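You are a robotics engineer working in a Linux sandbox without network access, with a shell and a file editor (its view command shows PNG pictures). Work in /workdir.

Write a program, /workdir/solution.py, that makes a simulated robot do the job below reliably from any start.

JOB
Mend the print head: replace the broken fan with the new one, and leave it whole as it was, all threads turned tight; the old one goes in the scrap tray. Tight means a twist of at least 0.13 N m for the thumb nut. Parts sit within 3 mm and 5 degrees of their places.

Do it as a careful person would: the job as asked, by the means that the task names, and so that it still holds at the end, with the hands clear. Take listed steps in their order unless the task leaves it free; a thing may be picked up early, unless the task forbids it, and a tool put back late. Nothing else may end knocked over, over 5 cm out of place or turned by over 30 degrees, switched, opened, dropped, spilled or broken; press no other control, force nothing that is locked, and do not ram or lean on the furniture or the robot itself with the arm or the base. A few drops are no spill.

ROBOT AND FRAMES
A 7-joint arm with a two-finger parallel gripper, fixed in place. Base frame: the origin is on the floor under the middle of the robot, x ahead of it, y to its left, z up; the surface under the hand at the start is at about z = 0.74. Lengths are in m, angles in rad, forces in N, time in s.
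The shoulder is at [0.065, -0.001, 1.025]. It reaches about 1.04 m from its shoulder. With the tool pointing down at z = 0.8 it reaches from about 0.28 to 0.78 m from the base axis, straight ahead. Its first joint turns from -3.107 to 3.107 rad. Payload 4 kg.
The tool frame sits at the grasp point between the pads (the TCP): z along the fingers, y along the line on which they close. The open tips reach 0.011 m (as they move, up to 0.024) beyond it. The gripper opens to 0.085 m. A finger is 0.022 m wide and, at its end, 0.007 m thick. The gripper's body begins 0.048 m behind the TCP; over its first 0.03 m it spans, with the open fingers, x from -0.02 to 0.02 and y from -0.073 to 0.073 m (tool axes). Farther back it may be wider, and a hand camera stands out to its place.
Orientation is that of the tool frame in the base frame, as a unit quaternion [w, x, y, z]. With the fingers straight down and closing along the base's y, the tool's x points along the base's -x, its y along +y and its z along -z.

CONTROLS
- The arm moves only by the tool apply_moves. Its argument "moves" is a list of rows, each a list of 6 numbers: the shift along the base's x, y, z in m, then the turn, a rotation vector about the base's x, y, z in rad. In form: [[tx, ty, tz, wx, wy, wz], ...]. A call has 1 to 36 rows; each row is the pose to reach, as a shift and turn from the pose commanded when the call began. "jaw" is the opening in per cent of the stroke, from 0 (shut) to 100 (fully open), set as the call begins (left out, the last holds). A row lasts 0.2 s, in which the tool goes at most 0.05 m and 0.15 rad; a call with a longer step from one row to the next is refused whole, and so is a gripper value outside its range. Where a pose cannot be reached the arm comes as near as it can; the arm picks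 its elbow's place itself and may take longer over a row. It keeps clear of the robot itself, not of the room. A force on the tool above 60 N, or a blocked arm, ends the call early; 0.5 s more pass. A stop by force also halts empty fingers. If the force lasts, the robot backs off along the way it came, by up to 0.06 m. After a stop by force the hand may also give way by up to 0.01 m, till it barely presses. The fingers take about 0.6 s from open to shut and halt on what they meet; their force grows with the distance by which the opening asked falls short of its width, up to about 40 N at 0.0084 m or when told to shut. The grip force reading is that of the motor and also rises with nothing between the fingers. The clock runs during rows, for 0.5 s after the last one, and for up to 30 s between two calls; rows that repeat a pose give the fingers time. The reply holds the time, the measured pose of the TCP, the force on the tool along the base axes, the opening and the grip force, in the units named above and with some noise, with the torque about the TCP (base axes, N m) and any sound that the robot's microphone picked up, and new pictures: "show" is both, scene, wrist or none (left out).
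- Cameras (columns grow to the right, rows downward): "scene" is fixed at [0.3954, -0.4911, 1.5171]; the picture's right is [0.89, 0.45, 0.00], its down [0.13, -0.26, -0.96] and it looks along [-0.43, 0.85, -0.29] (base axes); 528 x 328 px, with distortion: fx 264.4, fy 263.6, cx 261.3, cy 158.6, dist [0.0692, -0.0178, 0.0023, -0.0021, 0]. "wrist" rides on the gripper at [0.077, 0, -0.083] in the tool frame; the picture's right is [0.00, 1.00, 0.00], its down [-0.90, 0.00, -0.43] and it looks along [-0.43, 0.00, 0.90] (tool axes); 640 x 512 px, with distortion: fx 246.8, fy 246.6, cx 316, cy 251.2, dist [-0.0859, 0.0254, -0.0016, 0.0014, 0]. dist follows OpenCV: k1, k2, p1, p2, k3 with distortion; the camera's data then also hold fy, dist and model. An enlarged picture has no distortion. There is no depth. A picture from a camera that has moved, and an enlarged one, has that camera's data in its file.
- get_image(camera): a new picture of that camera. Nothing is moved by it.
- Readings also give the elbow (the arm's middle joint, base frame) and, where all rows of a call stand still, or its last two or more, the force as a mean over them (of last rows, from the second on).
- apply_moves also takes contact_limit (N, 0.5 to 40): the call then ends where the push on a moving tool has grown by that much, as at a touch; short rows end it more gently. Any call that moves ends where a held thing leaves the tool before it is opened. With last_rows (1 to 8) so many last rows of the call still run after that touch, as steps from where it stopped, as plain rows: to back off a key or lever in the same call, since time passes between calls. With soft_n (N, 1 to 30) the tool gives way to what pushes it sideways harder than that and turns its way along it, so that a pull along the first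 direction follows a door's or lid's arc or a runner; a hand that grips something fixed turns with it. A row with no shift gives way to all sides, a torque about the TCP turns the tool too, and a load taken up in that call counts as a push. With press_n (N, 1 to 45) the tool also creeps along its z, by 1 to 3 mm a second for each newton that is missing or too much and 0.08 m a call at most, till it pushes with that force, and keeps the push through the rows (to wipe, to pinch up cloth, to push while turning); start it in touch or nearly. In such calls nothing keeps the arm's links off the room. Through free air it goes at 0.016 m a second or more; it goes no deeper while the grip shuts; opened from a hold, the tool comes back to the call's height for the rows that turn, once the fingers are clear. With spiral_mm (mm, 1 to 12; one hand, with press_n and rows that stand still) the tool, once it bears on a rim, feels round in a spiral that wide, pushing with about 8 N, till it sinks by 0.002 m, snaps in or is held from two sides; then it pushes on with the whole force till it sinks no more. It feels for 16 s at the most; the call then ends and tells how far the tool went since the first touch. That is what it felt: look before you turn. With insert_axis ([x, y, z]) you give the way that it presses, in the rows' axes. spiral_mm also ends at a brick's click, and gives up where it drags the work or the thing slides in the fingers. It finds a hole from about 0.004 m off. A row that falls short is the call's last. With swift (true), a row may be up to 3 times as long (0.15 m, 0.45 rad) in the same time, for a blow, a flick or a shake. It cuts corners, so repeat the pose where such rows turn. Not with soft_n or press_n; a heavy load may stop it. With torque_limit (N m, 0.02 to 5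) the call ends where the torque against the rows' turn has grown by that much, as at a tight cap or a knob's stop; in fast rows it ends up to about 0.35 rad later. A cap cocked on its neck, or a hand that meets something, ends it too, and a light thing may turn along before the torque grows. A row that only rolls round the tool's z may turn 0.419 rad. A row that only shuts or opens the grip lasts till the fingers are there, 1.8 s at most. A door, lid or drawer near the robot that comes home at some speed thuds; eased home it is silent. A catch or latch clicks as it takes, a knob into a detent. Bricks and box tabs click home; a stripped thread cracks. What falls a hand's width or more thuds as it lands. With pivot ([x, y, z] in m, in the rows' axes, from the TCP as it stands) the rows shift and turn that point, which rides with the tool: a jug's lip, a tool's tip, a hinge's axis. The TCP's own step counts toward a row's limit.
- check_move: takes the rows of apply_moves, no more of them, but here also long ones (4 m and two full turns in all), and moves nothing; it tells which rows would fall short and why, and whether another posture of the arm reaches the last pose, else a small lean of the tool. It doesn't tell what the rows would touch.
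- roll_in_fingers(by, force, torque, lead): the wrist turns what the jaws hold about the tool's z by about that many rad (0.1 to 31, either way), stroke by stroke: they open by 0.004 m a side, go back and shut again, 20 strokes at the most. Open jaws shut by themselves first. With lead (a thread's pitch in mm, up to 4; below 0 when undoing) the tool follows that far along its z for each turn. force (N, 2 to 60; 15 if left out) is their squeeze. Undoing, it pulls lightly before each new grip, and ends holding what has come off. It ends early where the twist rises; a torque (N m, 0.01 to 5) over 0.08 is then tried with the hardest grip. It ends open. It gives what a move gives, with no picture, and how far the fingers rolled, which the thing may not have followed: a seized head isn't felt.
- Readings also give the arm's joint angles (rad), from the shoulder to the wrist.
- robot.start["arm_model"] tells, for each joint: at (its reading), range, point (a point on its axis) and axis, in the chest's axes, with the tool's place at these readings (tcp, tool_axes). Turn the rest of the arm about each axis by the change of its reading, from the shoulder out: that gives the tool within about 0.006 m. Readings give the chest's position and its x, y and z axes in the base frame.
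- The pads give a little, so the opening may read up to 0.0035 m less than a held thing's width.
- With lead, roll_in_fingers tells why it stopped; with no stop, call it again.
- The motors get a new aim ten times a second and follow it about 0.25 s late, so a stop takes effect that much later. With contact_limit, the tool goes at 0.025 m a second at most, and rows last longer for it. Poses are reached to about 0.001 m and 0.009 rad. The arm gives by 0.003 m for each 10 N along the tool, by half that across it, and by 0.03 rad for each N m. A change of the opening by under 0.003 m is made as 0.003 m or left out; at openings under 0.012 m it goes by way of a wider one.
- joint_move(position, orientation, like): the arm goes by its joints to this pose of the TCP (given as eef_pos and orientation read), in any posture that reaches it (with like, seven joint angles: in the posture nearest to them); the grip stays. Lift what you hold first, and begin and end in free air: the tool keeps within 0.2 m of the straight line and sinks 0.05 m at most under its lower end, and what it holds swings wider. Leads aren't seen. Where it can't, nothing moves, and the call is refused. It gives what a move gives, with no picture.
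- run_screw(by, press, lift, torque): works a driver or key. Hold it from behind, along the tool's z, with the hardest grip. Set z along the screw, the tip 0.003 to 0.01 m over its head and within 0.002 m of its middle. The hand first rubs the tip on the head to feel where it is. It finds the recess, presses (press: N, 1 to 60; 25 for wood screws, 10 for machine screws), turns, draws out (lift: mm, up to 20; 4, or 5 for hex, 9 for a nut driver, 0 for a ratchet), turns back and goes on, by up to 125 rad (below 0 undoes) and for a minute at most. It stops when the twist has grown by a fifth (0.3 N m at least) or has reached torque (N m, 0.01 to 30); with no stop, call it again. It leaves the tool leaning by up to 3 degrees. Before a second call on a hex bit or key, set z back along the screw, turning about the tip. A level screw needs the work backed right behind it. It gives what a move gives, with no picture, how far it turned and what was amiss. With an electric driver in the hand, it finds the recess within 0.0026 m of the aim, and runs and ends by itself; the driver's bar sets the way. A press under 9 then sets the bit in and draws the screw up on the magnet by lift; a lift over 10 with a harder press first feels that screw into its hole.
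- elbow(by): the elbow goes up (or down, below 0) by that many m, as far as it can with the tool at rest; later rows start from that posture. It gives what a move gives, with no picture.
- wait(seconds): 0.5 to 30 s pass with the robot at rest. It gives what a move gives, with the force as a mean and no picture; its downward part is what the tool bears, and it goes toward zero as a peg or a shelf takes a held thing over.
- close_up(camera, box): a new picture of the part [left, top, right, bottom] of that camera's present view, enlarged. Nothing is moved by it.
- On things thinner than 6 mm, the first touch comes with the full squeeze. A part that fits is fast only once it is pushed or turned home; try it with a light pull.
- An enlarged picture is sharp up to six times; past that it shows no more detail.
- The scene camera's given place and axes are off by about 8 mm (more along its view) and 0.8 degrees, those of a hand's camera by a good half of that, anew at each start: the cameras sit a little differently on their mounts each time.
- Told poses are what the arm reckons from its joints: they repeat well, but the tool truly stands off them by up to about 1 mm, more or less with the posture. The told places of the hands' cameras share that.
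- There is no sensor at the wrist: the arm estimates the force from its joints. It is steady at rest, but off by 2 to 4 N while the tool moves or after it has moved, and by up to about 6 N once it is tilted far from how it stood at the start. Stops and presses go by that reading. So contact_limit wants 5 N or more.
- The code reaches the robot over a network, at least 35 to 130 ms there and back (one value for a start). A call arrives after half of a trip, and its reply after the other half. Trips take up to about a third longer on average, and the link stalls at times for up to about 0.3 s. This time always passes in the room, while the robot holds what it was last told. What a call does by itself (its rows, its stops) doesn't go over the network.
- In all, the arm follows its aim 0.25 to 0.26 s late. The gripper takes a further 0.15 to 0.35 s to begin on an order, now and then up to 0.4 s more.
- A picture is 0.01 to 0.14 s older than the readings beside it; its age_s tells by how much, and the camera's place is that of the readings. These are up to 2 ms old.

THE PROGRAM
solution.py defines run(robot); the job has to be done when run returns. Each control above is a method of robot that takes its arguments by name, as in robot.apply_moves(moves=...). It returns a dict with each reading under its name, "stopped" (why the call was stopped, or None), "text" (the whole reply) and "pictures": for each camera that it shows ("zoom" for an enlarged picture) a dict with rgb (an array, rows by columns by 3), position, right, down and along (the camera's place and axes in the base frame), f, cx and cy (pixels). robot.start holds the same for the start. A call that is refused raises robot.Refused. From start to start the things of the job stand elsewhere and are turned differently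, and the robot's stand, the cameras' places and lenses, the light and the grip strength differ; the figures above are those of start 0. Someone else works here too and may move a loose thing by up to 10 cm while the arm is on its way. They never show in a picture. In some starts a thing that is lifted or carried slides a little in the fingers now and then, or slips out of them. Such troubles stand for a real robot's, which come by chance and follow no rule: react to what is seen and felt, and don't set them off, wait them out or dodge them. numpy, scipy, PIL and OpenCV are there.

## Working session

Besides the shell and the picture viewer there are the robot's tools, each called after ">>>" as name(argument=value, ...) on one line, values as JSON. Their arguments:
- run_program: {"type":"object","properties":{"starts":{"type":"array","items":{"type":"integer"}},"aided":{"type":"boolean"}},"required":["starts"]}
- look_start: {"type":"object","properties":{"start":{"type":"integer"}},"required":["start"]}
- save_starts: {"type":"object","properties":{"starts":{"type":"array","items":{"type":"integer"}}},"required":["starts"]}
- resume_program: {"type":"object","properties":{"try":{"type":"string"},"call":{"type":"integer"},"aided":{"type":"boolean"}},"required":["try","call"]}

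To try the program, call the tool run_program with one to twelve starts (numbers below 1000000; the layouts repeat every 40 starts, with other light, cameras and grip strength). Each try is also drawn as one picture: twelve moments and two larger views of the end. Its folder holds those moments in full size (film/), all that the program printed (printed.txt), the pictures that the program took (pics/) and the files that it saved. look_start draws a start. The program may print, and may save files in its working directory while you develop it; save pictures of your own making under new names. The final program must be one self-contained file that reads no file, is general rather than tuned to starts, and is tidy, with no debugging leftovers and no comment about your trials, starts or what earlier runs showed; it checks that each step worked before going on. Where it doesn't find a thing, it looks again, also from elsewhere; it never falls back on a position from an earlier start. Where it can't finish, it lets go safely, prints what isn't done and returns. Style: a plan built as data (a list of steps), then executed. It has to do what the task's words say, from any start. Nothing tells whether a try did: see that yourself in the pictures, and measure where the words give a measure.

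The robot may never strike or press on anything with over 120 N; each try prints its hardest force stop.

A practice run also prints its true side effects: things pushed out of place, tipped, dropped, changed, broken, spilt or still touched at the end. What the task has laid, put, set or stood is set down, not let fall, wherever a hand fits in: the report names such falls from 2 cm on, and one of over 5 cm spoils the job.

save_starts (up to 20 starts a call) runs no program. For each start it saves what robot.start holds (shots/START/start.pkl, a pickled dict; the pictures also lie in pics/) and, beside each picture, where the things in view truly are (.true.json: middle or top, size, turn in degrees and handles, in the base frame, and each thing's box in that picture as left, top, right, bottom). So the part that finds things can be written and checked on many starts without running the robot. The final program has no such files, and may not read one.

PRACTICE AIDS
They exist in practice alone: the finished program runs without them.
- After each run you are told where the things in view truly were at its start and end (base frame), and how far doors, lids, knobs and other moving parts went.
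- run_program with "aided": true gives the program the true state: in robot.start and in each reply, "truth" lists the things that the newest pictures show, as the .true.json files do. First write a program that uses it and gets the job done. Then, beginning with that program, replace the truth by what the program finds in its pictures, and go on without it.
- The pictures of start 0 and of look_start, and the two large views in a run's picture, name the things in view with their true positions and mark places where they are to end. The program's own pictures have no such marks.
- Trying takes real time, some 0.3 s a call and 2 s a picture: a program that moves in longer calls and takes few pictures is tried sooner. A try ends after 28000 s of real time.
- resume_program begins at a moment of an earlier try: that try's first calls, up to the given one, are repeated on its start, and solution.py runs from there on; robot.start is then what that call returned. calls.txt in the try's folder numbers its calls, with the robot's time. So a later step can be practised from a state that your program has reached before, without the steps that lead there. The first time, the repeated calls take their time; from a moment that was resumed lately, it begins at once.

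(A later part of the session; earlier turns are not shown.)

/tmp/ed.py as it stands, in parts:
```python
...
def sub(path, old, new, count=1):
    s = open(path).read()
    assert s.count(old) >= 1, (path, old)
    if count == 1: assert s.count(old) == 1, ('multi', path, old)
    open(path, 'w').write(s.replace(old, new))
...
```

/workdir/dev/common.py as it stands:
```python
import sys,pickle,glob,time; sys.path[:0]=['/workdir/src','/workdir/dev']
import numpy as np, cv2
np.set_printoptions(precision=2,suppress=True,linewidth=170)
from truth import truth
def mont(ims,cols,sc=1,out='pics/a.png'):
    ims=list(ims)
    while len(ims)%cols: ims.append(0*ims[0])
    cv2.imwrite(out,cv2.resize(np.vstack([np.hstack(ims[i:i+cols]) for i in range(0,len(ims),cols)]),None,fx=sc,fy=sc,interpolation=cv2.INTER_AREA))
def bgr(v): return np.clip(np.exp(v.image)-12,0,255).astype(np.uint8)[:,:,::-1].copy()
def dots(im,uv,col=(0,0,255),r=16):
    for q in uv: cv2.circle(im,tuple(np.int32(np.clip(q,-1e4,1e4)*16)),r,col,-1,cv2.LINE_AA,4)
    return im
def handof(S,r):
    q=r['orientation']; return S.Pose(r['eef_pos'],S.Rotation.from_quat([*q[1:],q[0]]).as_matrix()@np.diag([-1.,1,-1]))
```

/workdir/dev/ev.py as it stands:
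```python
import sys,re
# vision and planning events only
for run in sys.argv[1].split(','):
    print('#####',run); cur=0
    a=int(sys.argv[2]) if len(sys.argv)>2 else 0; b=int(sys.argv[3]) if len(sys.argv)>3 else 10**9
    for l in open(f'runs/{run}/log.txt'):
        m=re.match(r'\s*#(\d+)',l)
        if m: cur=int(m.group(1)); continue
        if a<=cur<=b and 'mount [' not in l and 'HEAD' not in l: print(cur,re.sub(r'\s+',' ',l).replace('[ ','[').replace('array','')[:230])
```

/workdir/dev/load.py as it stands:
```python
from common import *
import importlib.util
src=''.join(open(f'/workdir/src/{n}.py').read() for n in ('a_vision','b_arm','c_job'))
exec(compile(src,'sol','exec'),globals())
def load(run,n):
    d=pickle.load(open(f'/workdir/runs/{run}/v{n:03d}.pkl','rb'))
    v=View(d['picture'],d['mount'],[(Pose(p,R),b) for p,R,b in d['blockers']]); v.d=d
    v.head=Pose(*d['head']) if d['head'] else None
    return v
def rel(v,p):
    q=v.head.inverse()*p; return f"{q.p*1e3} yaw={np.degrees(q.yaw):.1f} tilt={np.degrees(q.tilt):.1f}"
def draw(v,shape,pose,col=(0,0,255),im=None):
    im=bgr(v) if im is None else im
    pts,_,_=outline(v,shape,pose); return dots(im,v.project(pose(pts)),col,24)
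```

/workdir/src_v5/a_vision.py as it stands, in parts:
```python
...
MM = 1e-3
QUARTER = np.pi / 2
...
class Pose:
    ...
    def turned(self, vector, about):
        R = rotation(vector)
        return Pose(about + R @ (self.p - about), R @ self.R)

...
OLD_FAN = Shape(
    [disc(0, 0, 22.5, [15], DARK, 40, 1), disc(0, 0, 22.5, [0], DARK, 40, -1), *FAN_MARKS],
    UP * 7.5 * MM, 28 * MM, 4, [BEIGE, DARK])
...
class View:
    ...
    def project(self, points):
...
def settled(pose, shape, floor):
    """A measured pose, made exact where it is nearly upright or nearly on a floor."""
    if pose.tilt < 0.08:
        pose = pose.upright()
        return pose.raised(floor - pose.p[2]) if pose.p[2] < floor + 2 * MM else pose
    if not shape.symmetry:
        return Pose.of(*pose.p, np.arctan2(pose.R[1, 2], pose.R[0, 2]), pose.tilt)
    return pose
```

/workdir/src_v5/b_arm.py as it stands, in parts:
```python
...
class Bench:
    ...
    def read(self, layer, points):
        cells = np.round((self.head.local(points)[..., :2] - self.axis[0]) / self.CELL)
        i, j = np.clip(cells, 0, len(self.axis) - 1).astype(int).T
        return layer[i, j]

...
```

```bash
cd /workdir && cat /tmp/ed.py && python3 - <<'E'
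exec(open('/tmp/ed.py').read())
sub(A,'''    """A measured pose, made exact where it is nearly upright or nearly on a floor."""
''','''    """A measured pose, made exact where it is nearly upright or nearly on a floor."""
    if shape is OLD_FAN and pose.tilt > QUARTER:
        # Scrap may lie either way up, so whichever face shows counts as its top.
        pose = pose.turned(pose.R[:, 0] * np.pi, pose(shape.centre))
''')
E
python3 dev/ev.py 030_start23 | grep -E "examine|forced|Stopped|placed" | cut -c1-230 | head -40; python3 dev/ev.py 030_start12 | grep -E "examine|forced|Stopped|placed" | cut -c1-230 | head -40; cat dev/t26.py
```

```text
import re
def sub(path, old, new, count=1):
    s = open(path).read()
    assert s.count(old) >= 1, (path, old)
    if count == 1: assert s.count(old) == 1, ('multi', path, old)
    open(path, 'w').write(s.replace(old, new))
A, B, C, Z = ('/workdir/src/' + n + '.py' for n in ('a_vision', 'b_arm', 'c_job', 'z_debug'))
182 >> (forced drop of the guard at [-149.6 -28.6 60.1]) 
195  examine [24, 26, 27] GUARD share=0.92 merit=184 [-154.9 -26.3 0.7] yaw=91.6 tilt=1.3 centre=[-154.9 -26.3 3.7] | truth [(([-154.1, -27.3, 8.4]), 0)] 
203 >> (forced drop of the broken fan at [-42.8 20.4 80.8]) 
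223  examine [30, 38, 39] OLD_FAN share=0.99 merit=176 [-87.8 8.9 12.8] yaw=99.9 tilt=25.0 centre=[-91. 8.8 19.6] | truth [(([-89.7, 7.3, 19.4]), 25)] 
223  placed broken fan [-87.8 8.9 12.8] yaw=99.9 tilt=25.0 
226  placed broken fan [-87.8 8.5 12.5] yaw=99.9 tilt=25.0 
364 >> (forced drop of the rear nut at [1. 9.5 86. ]) 
382  examine [62, 65, 66] NUT share=0.53 merit=23 [-3.2 20.5 68.1] yaw=27.1 tilt=53.9 centre=[-8.7 18. 72.5] | truth [(([-19. , -21. , 69.4]), 0), (([-4.9, 20. , 72.4]), 90)] 
388  examine [61, 67, 68] NUT share=0.59 merit=22 [3.1 4.3 65.5] yaw=71.1 tilt=126.4 centre=[6.2 9.5 61.1] | truth [(([-19. , -21. , 69.4]), 0), (([-4.9, 20. , 72.4]), 90)] 
394  examine [64, 69, 70] NUT share=0.41 merit=16 [17.4 -11.3 58.3] yaw=-18.3 tilt=83.4 centre=[11.3 -7.1 59.1] | truth [(([-19. , -21. , 69.4]), 0), (([-4.9, 20. , 72.4]), 90)] 
408  examine [77, 79, 80] NUT share=0.57 merit=29 [-6.5 12.5 69.4] yaw=151.0 tilt=122.3 centre=[-9.3 18.2 65.4] | truth [(([-19. , -21. , 69.4]), 0), (([-4.9, 20. , 72.4]), 90)] 
414  examine [74, 81, 82] NUT share=0.36 merit=9 [-4. -17.7 68.6] yaw=-137.4 tilt=171.0 centre=[-2.8 -17.4 61.1] | truth [(([-19. , -21. , 69.4]), 0), (([-4.9, 20. , 72.4]), 90)] 
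428  examine [89, 91, 92] NUT share=0.02 merit=-6 [-225.8 168.8 -1.3] yaw=-11.8 tilt=84.7 centre=[-232.5 172.1 -0.6] | truth [(([-19. , -21. , 69.4]), 0), (([-4.9, 20. , 72.4]), 90)] 
434  examine [85, 93, 94] NUT share=0.48 merit=12 [-13.1 -8.2 66.3] yaw=-137.6 tilt=133.5 centre=[-10.7 -13.1 61.2] | truth [(([-19. , -21. , 69.4]), 0), (([-4.9, 20. , 72.4]), 90)] 
439  examine [90, 95, 96] NUT share=0.00 merit=-11 [-281.4 67.7 -6.3] yaw=46.8 tilt=25.5 centre=[-282.4 70.8 0.5] | truth [(([-19. , -21. , 69.4]), 0), (([-4.9, 20. , 72.4]), 90)] 
454  examine [99, 106, 107] NUT share=0.51 merit=20 [-3.1 23.3 68.9] yaw=40.2 tilt=67.7 centre=[-8.2 18.6 71.8] | truth [(([-19. , -21. , 69.4]), 0), (([-4.9, 20. , 72.4]), 90)] 
460  examine [98, 108, 109] NUT share=0.51 merit=18 [-11.2 22.6 65.4] yaw=13.2 tilt=71.3 centre=[-5.2 18.8 67.8] | truth [(([-19. , -21. , 69.4]), 0), (([-4.9, 20. , 72.4]), 90)] 
466  examine [104, 110, 111] NUT share=0.52 merit=19 [-12. 13.3 71.8] yaw=40.6 tilt=97.2 centre=[-6.5 18.2 70.9] | truth [(([-19. , -21. , 69.4]), 0), (([-4.9, 20. , 72.4]), 90)] 
480  examine [119, 120, 121] NUT share=0.55 merit=28 [-4.8 12.5 71.8] yaw=-172.6 tilt=117.0 centre=[-8.2 18.2 68.4] | truth [(([-19. , -21. , 69.4]), 0), (([-4.9, 20. , 72.4]), 90)] 
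486  examine [113, 122, 123] NUT share=0.34 merit=17 [5.8 -5.5 56.4] yaw=40.8 tilt=84.1 centre=[11.1 -10.8 57.2] | truth [(([-19. , -21. , 69.4]), 0), (([-4.9, 20. , 72.4]), 90)] 
492  examine [117, 124, 125] NUT share=0.48 merit=20 [3.5 4.1 62.9] yaw=63.0 tilt=117.6 centre=[7.2 9.6 59.5] | truth [(([-19. , -21. , 69.4]), 0), (([-4.9, 20. , 72.4]), 90)] 
505  examine [132, 133, 134] NUT share=0.48 merit=18 [19. -6.6 57.6] yaw=2.1 tilt=76.3 centre=[12.2 -4. 59.4] | truth [(([-19. , -21. , 69.4]), 0), (([-4.9, 20. , 72.4]), 90)] 
510  examine [131, 135, 136] NUT share=0.04 merit=-10 [-218.7 170.4 30.1] yaw=167.6 tilt=98.0 centre=[-223. 176.4 29. ] | truth [(([-19. , -21. , 69.4]), 0), (([-4.9, 20. , 72.4]), 90)] 
524  examine [142, 145, 146] NUT share=0.08 merit=-5 [-169.6 77.3 4.4] yaw=-3.8 tilt=86.5 centre=[-162.2 76.2 4.9] | truth [(([-19. , -21. , 69.4]), 0), (([-4.9, 20. , 72.4]), 90)] 
530  examine [141, 147, 148] NUT share=0.20 merit=2 [-188.8 28.5 27.6] yaw=-50.8 tilt=111.9 centre=[-195.3 31.1 24.8] | truth [(([-19. , -21. , 69.4]), 0), (([-4.9, 20. , 72.4]), 90)] 
536  examine [139, 149, 150] NUT share=0.21 merit=2 [-188.2 28.2 26.6] yaw=-50.2 tilt=110.6 centre=[-194.7 31. 24. ] | truth [(([-19. , -21. , 69.4]), 0), (([-4.9, 20. , 72.4]), 90)] 
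551  examine [152, 159, 160] NUT share=0.55 merit=29 [-7.8 16.9 60.9] yaw=32.6 tilt=9.5 centre=[-7.9 18.1 68.3] | truth [(([-19. , -21. , 69.4]), 0), (([-4.9, 20. , 72.4]), 90)] 
557  examine [155, 161, 162] NUT share=0.60 merit=31 [-7.6 13.7 71.6] yaw=-65.1 tilt=89.6 centre=[-10.2 20.7 71.7] | truth [(([-19. , -21. , 69.4]), 0), (([-4.9, 20. , 72.4]), 90)] 
563  examine [153, 163, 164] NUT share=0.52 merit=14 [-13.8 -6.9 70.9] yaw=111.4 tilt=138.1 centre=[-13.6 -11.9 65.3] | truth [(([-19. , -21. , 69.4]), 0), (([-4.9, 20. , 72.4]), 90)] 
579  examine [173, 174, 175] NUT share=0.56 merit=26 [-5.5 14.6 70.8] yaw=107.4 tilt=89.9 centre=[-7.8 21.7 70.8] | truth [(([-19. , -21. , 69.4]), 0), (([-4.9, 20. , 72.4]), 90)] 
585  examine [172, 176, 177] NUT share=0.51 merit=20 [-13. 19.9 70.3] yaw=-30.9 tilt=135.4 centre=[-7.8 19.3 64.9] | truth [(([-19. , -21. , 69.4]), 0), (([-4.9, 20. , 72.4]), 90)] 
591  examine [171, 178, 179] NUT share=0.56 merit=16 [-5. -15.7 50.6] yaw=46.5 tilt=15.6 centre=[-3.9 -17.4 57.9] | truth [(([-19. , -21. , 69.4]), 0), (([-4.9, 20. , 72.4]), 90)] 
607  examine [183, 188, 189] NUT share=0.16 merit=-1 [-201.7 27.9 29.4] yaw=53.0 tilt=97.3 centre=[-197.4 33.9 28.4] | truth [(([-19. , -21. , 69.4]), 0), (([-4.9, 20. , 72.4]), 90)] 
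613  examine [187, 190, 191] NUT share=0.16 merit=-6 [-179.7 29.8 10.6] yaw=-103.2 tilt=119.8 centre=[-185.5 32.7 6.9] | truth [(([-19. , -21. , 69.4]), 0), (([-4.9, 20. , 72.4]), 90)] 
619  examine [182, 192, 193] NUT share=0.36 merit=-2 [-225.1 166.4 14.7] yaw=57.2 tilt=87.8 centre=[-221. 172.7 15. ] | truth [(([-19. , -21. , 69.4]), 0), (([-4.9, 20. , 72.4]), 90)] 
634  examine [200, 202, 203] NUT share=0.52 merit=14 [-1. 21.3 62.3] yaw=12.0 tilt=98.2 centre=[-8.1 19.1 61.2] | truth [(([-19. , -21. , 69.4]), 0), (([-4.9, 20. , 72.4]), 90)] 
640  examine [197, 204, 205] NUT share=0.52 merit=13 [-10.7 -7.1 70.7] yaw=108.3 tilt=137.5 centre=[-12.6 -11.8 65.2] | truth [(([-19. , -21. , 69.4]), 0), (([-4.9, 20. , 72.4]), 90)] 
640 >> Stopped: the rear nut is not to be found. 
241 >> (forced drop of the front nut at [-19.7 -19.3 84.2]) 
261  examine [44, 47, 48] NUT share=0.62 merit=24 [12.9 -14. 56.9] yaw=55.1 tilt=74.1 centre=[7.9 -8.8 59. ] | truth [(([-16.6, -6.3, 72.5]), 96), (([-120.6, 55.1, 6.4]), 0)] 
261  placed front nut [12.9 -14. 56.9] yaw=133.4 tilt=74.1 
263  placed front nut [11.8 -14.6 56.9] yaw=130.7 tilt=74.1 
284  examine [54, 59, 60] NUT share=0.55 merit=23 [-2. -5.5 59. ] yaw=73.2 tilt=93.6 centre=[-4.3 -12.6 58.5] | truth [(([-16.6, -6.3, 72.5]), 96), (([-120.6, 55.1, 6.4]), 0)] 
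290  examine [51, 61, 62] NUT share=0.53 merit=22 [-11.8 -0.8 75.4] yaw=62.0 tilt=71.1 centre=[-13.4 -7.7 77.9] | truth [(([-16.6, -6.3, 72.5]), 96), (([-120.6, 55.1, 6.4]), 0)] 
295  examine [56, 63, 64] NUT share=0.27 merit=-6 [-320.9 82.7 27.7] yaw=27.8 tilt=122.9 centre=[-326.8 80.5 23.6] | truth [(([-16.6, -6.3, 72.5]), 96), (([-120.6, 55.1, 6.4]), 0)] 
311  examine [66, 74, 75] NUT share=0.60 merit=31 [-9.5 -1.2 73.6] yaw=53.7 tilt=76.7 centre=[-12.4 -7.8 75.3] | truth [(([-16.6, -6.3, 72.5]), 96), (([-120.6, 55.1, 6.4]), 0)] 
317  examine [72, 76, 77] NUT share=0.59 merit=31 [-14.5 1. 78.2] yaw=92.7 tilt=85.2 centre=[-13.5 -6.4 78.8] | truth [(([-16.6, -6.3, 72.5]), 96), (([-120.6, 55.1, 6.4]), 0)] 
323  examine [68, 78, 79] NUT share=0.48 merit=20 [4.6 -4.1 57. ] yaw=32.4 tilt=80.8 centre=[10.1 -9.1 58.2] | truth [(([-16.6, -6.3, 72.5]), 96), (([-120.6, 55.1, 6.4]), 0)] 
337  examine [85, 88, 89] NUT share=0.30 merit=1 [-329. 76.6 2.1] yaw=54.5 tilt=30.8 centre=[-330.4 80.2 8.5] | truth [(([-16.6, -6.3, 72.5]), 96), (([-120.6, 55.1, 6.4]), 0)] 
343  examine [81, 90, 91] NUT share=0.21 merit=-1 [-281.6 -13.1 8.6] yaw=41.6 tilt=62.5 centre=[-287.5 -16.1 12. ] | truth [(([-16.6, -6.3, 72.5]), 96), (([-120.6, 55.1, 6.4]), 0)] 
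349  examine [87, 92, 93] NUT share=0.21 merit=-2 [-255.2 128.8 31.3] yaw=-117.1 tilt=99.0 centre=[-252.3 122. 30.1] | truth [(([-16.6, -6.3, 72.5]), 96), (([-120.6, 55.1, 6.4]), 0)] 
364  examine [95, 103, 104] NUT share=0.55 merit=20 [-15.1 -8.4 70. ] yaw=-30.1 tilt=120.7 centre=[-8.8 -7. 66.2] | truth [(([-16.6, -6.3, 72.5]), 96), (([-120.6, 55.1, 6.4]), 0)] 
370  examine [102, 105, 106] NUT share=0.42 merit=13 [-20.2 11.3 50.2] yaw=105.0 tilt=115.2 centre=[-20. 18.1 47. ] | truth [(([-16.6, -6.3, 72.5]), 96), (([-120.6, 55.1, 6.4]), 0)] 
384  examine [108, 115, 116] NUT share=0.65 merit=38 [-12.4 -0.3 74. ] yaw=58.9 tilt=65.9 centre=[-13.7 -7. 77.1] | truth [(([-16.6, -6.3, 72.5]), 96), (([-120.6, 55.1, 6.4]), 0)] 
384  placed front nut [-12.4 -0.3 74. ] yaw=-101.2 tilt=65.9 
399  examine [120, 125, 126] NUT share=0.51 merit=18 [-8.5 -0.9 73.6] yaw=58.0 tilt=74.4 centre=[-11.5 -7.4 75.6] | truth [(([-16.6, -6.3, 72.5]), 96), (([-120.6, 55.1, 6.4]), 0)] 
404  examine [119, 127, 128] NUT share=0.33 merit=4 [-282.7 -12.3 10.8] yaw=36.2 tilt=62.1 centre=[-288.5 -15.5 14.3] | truth [(([-16.6, -6.3, 72.5]), 96), (([-120.6, 55.1, 6.4]), 0)] 
410  examine [123, 129, 130] NUT share=0.32 merit=-7 [-329.1 80. 14. ] yaw=33.5 tilt=62.0 centre=[-335.3 77.7 17.6] | truth [(([-16.6, -6.3, 72.5]), 96), (([-120.6, 55.1, 6.4]), 0)] 
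425  examine [134, 139, 140] NUT share=0.46 merit=13 [-12.7 13.1 57. ] yaw=68.3 tilt=60.6 centre=[-8.4 8.2 60.7] | truth [(([-16.6, -6.3, 72.5]), 96), (([-120.6, 55.1, 6.4]), 0)] 
440  examine [148, 150, 151] NUT share=0.23 merit=2 [-333.9 78. -0.8] yaw=45.4 tilt=36.0 centre=[-330.5 80.8 5.3] | truth [(([-16.6, -6.3, 72.5]), 96), (([-120.6, 55.1, 6.4]), 0)] 
446  examine [145, 152, 153] NUT share=0.17 merit=-4 [-282.6 -13.3 8. ] yaw=41.8 tilt=57.5 centre=[-288.4 -15.9 12. ] | truth [(([-16.6, -6.3, 72.5]), 96), (([-120.6, 55.1, 6.4]), 0)] 
460  examine [155, 162, 163] NUT share=0.65 merit=37 [-16. -13.3 73.1] yaw=100.6 tilt=93.1 centre=[-16.9 -5.8 72.7] | truth [(([-16.6, -6.3, 72.5]), 96), (([-120.6, 55.1, 6.4]), 0)] 
460  placed front nut [-16. -13.3 73.1] yaw=97.0 tilt=93.1 
480  examine [166, 173, 174] NUT share=0.40 merit=19 [0. -11.2 63.6] yaw=41.1 tilt=24.5 centre=[-2.2 -9.1 70.4] | truth [(([-16.6, -6.3, 72.5]), 96), (([-120.6, 55.1, 6.4]), 0)] 
485  examine [171, 175, 176] NUT share=0.22 merit=-6 [-339.7 76.4 19.8] yaw=28.3 tilt=116.3 centre=[-333.8 79.6 16.5] | truth [(([-16.6, -6.3, 72.5]), 96), (([-120.6, 55.1, 6.4]), 0)] 
491  examine [169, 177, 178] NUT share=0.36 merit=14 [16.3 -11.9 57. ] yaw=53.2 tilt=85.7 centre=[10.3 -7.4 57.6] | truth [(([-16.6, -6.3, 72.5]), 96), (([-120.6, 55.1, 6.4]), 0)] 
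505  examine [186, 187, 188] NUT share=0.49 merit=12 [-10.4 -21.5 53. ] yaw=50.3 tilt=34.5 centre=[-11.2 -17.3 59.2] | truth [(([-16.6, -6.3, 72.5]), 96), (([-120.6, 55.1, 6.4]), 0)] 
511  examine [181, 189, 190] NUT share=0.40 merit=12 [18.6 -3.1 63.5] yaw=-16.6 tilt=92.0 centre=[11.4 -1.1 63.2] | truth [(([-16.6, -6.3, 72.5]), 96), (([-120.6, 55.1, 6.4]), 0)] 
526  examine [197, 200, 201] NUT share=0.19 merit=-2 [-281.6 -13. 8.5] yaw=29.2 tilt=64.1 centre=[-287.6 -16. 11.8] | truth [(([-16.6, -6.3, 72.5]), 96), (([-120.6, 55.1, 6.4]), 0)] 
534  examine [198, 202, 203] NUT share=0.25 merit=-4 [-332.5 79.4 10. ] yaw=38.3 tilt=66.3 centre=[-338.7 76.5 13.1] | truth [(([-16.6, -6.3, 72.5]), 96), (([-120.6, 55.1, 6.4]), 0)] 
540  examine [192, 204, 205] NUT share=0.18 merit=-4 [-284.3 -7.9 8.5] yaw=33.5 tilt=63.7 centre=[-290.3 -10.8 11.9] | truth [(([-16.6, -6.3, 72.5]), 96), (([-120.6, 55.1, 6.4]), 0)] 
554  examine [207, 214, 215] NUT share=0.61 merit=32 [-15.9 -13. 73.3] yaw=95.1 tilt=90.5 centre=[-16.5 -5.6 73.3] | truth [(([-16.6, -6.3, 72.5]), 96), (([-120.6, 55.1, 6.4]), 0)] 
554  placed front nut [-15.9 -13. 73.3] yaw=94.5 tilt=90.5 
557  placed front nut [-15.7 -12.6 73.5] yaw=93.1 tilt=90.6 
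584  examine [220, 228, 229] NUT share=0.87 merit=86 [-135.9 -27.8 9.8] yaw=0.6 tilt=89.9 centre=[-143.4 -27.9 9.8] | truth [(([-142.5, -27.6, 10.5]), 90), (([-120.6, 55.1, 6.4]), 0)] 
584  placed front nut [-135.9 -27.8 9.8] yaw=-179.5 tilt=89.9 
586  placed front nut [-135.5 -27.8 9.5] yaw=-179.0 tilt=89.9 
617  examine [234, 241, 242] NUT share=0.96 merit=105 [-149.3 -29. 0.3] yaw=45.5 tilt=0.3 centre=[-149.3 -29. 7.8] | truth [(([-149.5, -29. , 6.5]), 0), (([-120.6, 55.1, 6.4]), 0)] 
from load import *
import re,os
out=[]
for run in ('024_start5','024_start7','024_start8','024_start6','022_start5','022_start3','022_start8'):
    if not os.path.exists(f'runs/{run}/log.txt'): continue
    for l in open(f'runs/{run}/log.txt'):
        m=re.search(r'examine \[(.*?)\] NUT share=(\S+) merit=(\S+) \[(.*?)\] yaw=(\S+) tilt=(\S+) centre=\[(.*?)\] \| truth (.*)',l)
        if not m: continue
        ns=[int(x) for x in m.group(1).split(',')]; vs=[load(run,n) for n in ns]
        p,c=(np.array(m.group(k).split(),float) for k in (4,7)); ax=(c-p)/np.linalg.norm(c-p)
        pose=vs[0].head*Pose.of(*p*MM,np.arctan2(ax[1],ax[0]),np.arccos(ax[2]))
        tr=[np.array(x.split(','),float) for x in re.findall(r'array\(\[(.*?)\]',m.group(8))]
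        err=min([np.linalg.norm(t-c) for t in tr]+[99])
        out.append((run,ns,float(m.group(2)),float(m.group(3)),err,pose.p,pose.R))
        pts=NUT.pieces[0].corners; cen=pts.mean(0); pts=np.vstack([cen+(pts-cen)*k for k in (.85,.65,.4)])
        res=[]
        for v in vs:
            col=v.colours(v.project(pose(pts))); ch=np.linalg.norm(col-col.mean(1,keepdims=True)-np.median(col-col.mean(1,keepdims=True),0),axis=1); b=col.mean(1)-np.median(col.mean(1))
            res.append((np.mean(ch>.1),np.mean(b>.5),np.median(col.mean(1))))
        res=np.array(res)
        print(run[2:],ns[0],m.group(2),m.group(3),f'err {err:.0f}','chroma',res[:,0],'bright',res[:,1],'lvl',res[:,2])
pickle.dump(out,open('dev/exam.pkl','wb'))
```

```bash
cd /workdir && cat > dev/t33.py <<'E'
from load import *
ims=[]
for run,ns,c in (('030_start23',(62,65,66),(-4.9,20,72.4)),('030_start12',(66,74,75),(-16.6,-6.3,72.5)),('030_start12',(44,47,48),(7.9,-8.8,59))):
    for n in ns:
        v=load(run,n); im=bgr(v); im=np.clip((im/255.)**0.6*255,0,255).astype(np.uint8)
        ims.append(dots(im,v.project(v.head(np.array([c])*MM)),r=40))
mont(ims,3,0.9)
E
python3 dev/t33.py
```

```text
(no output)
```

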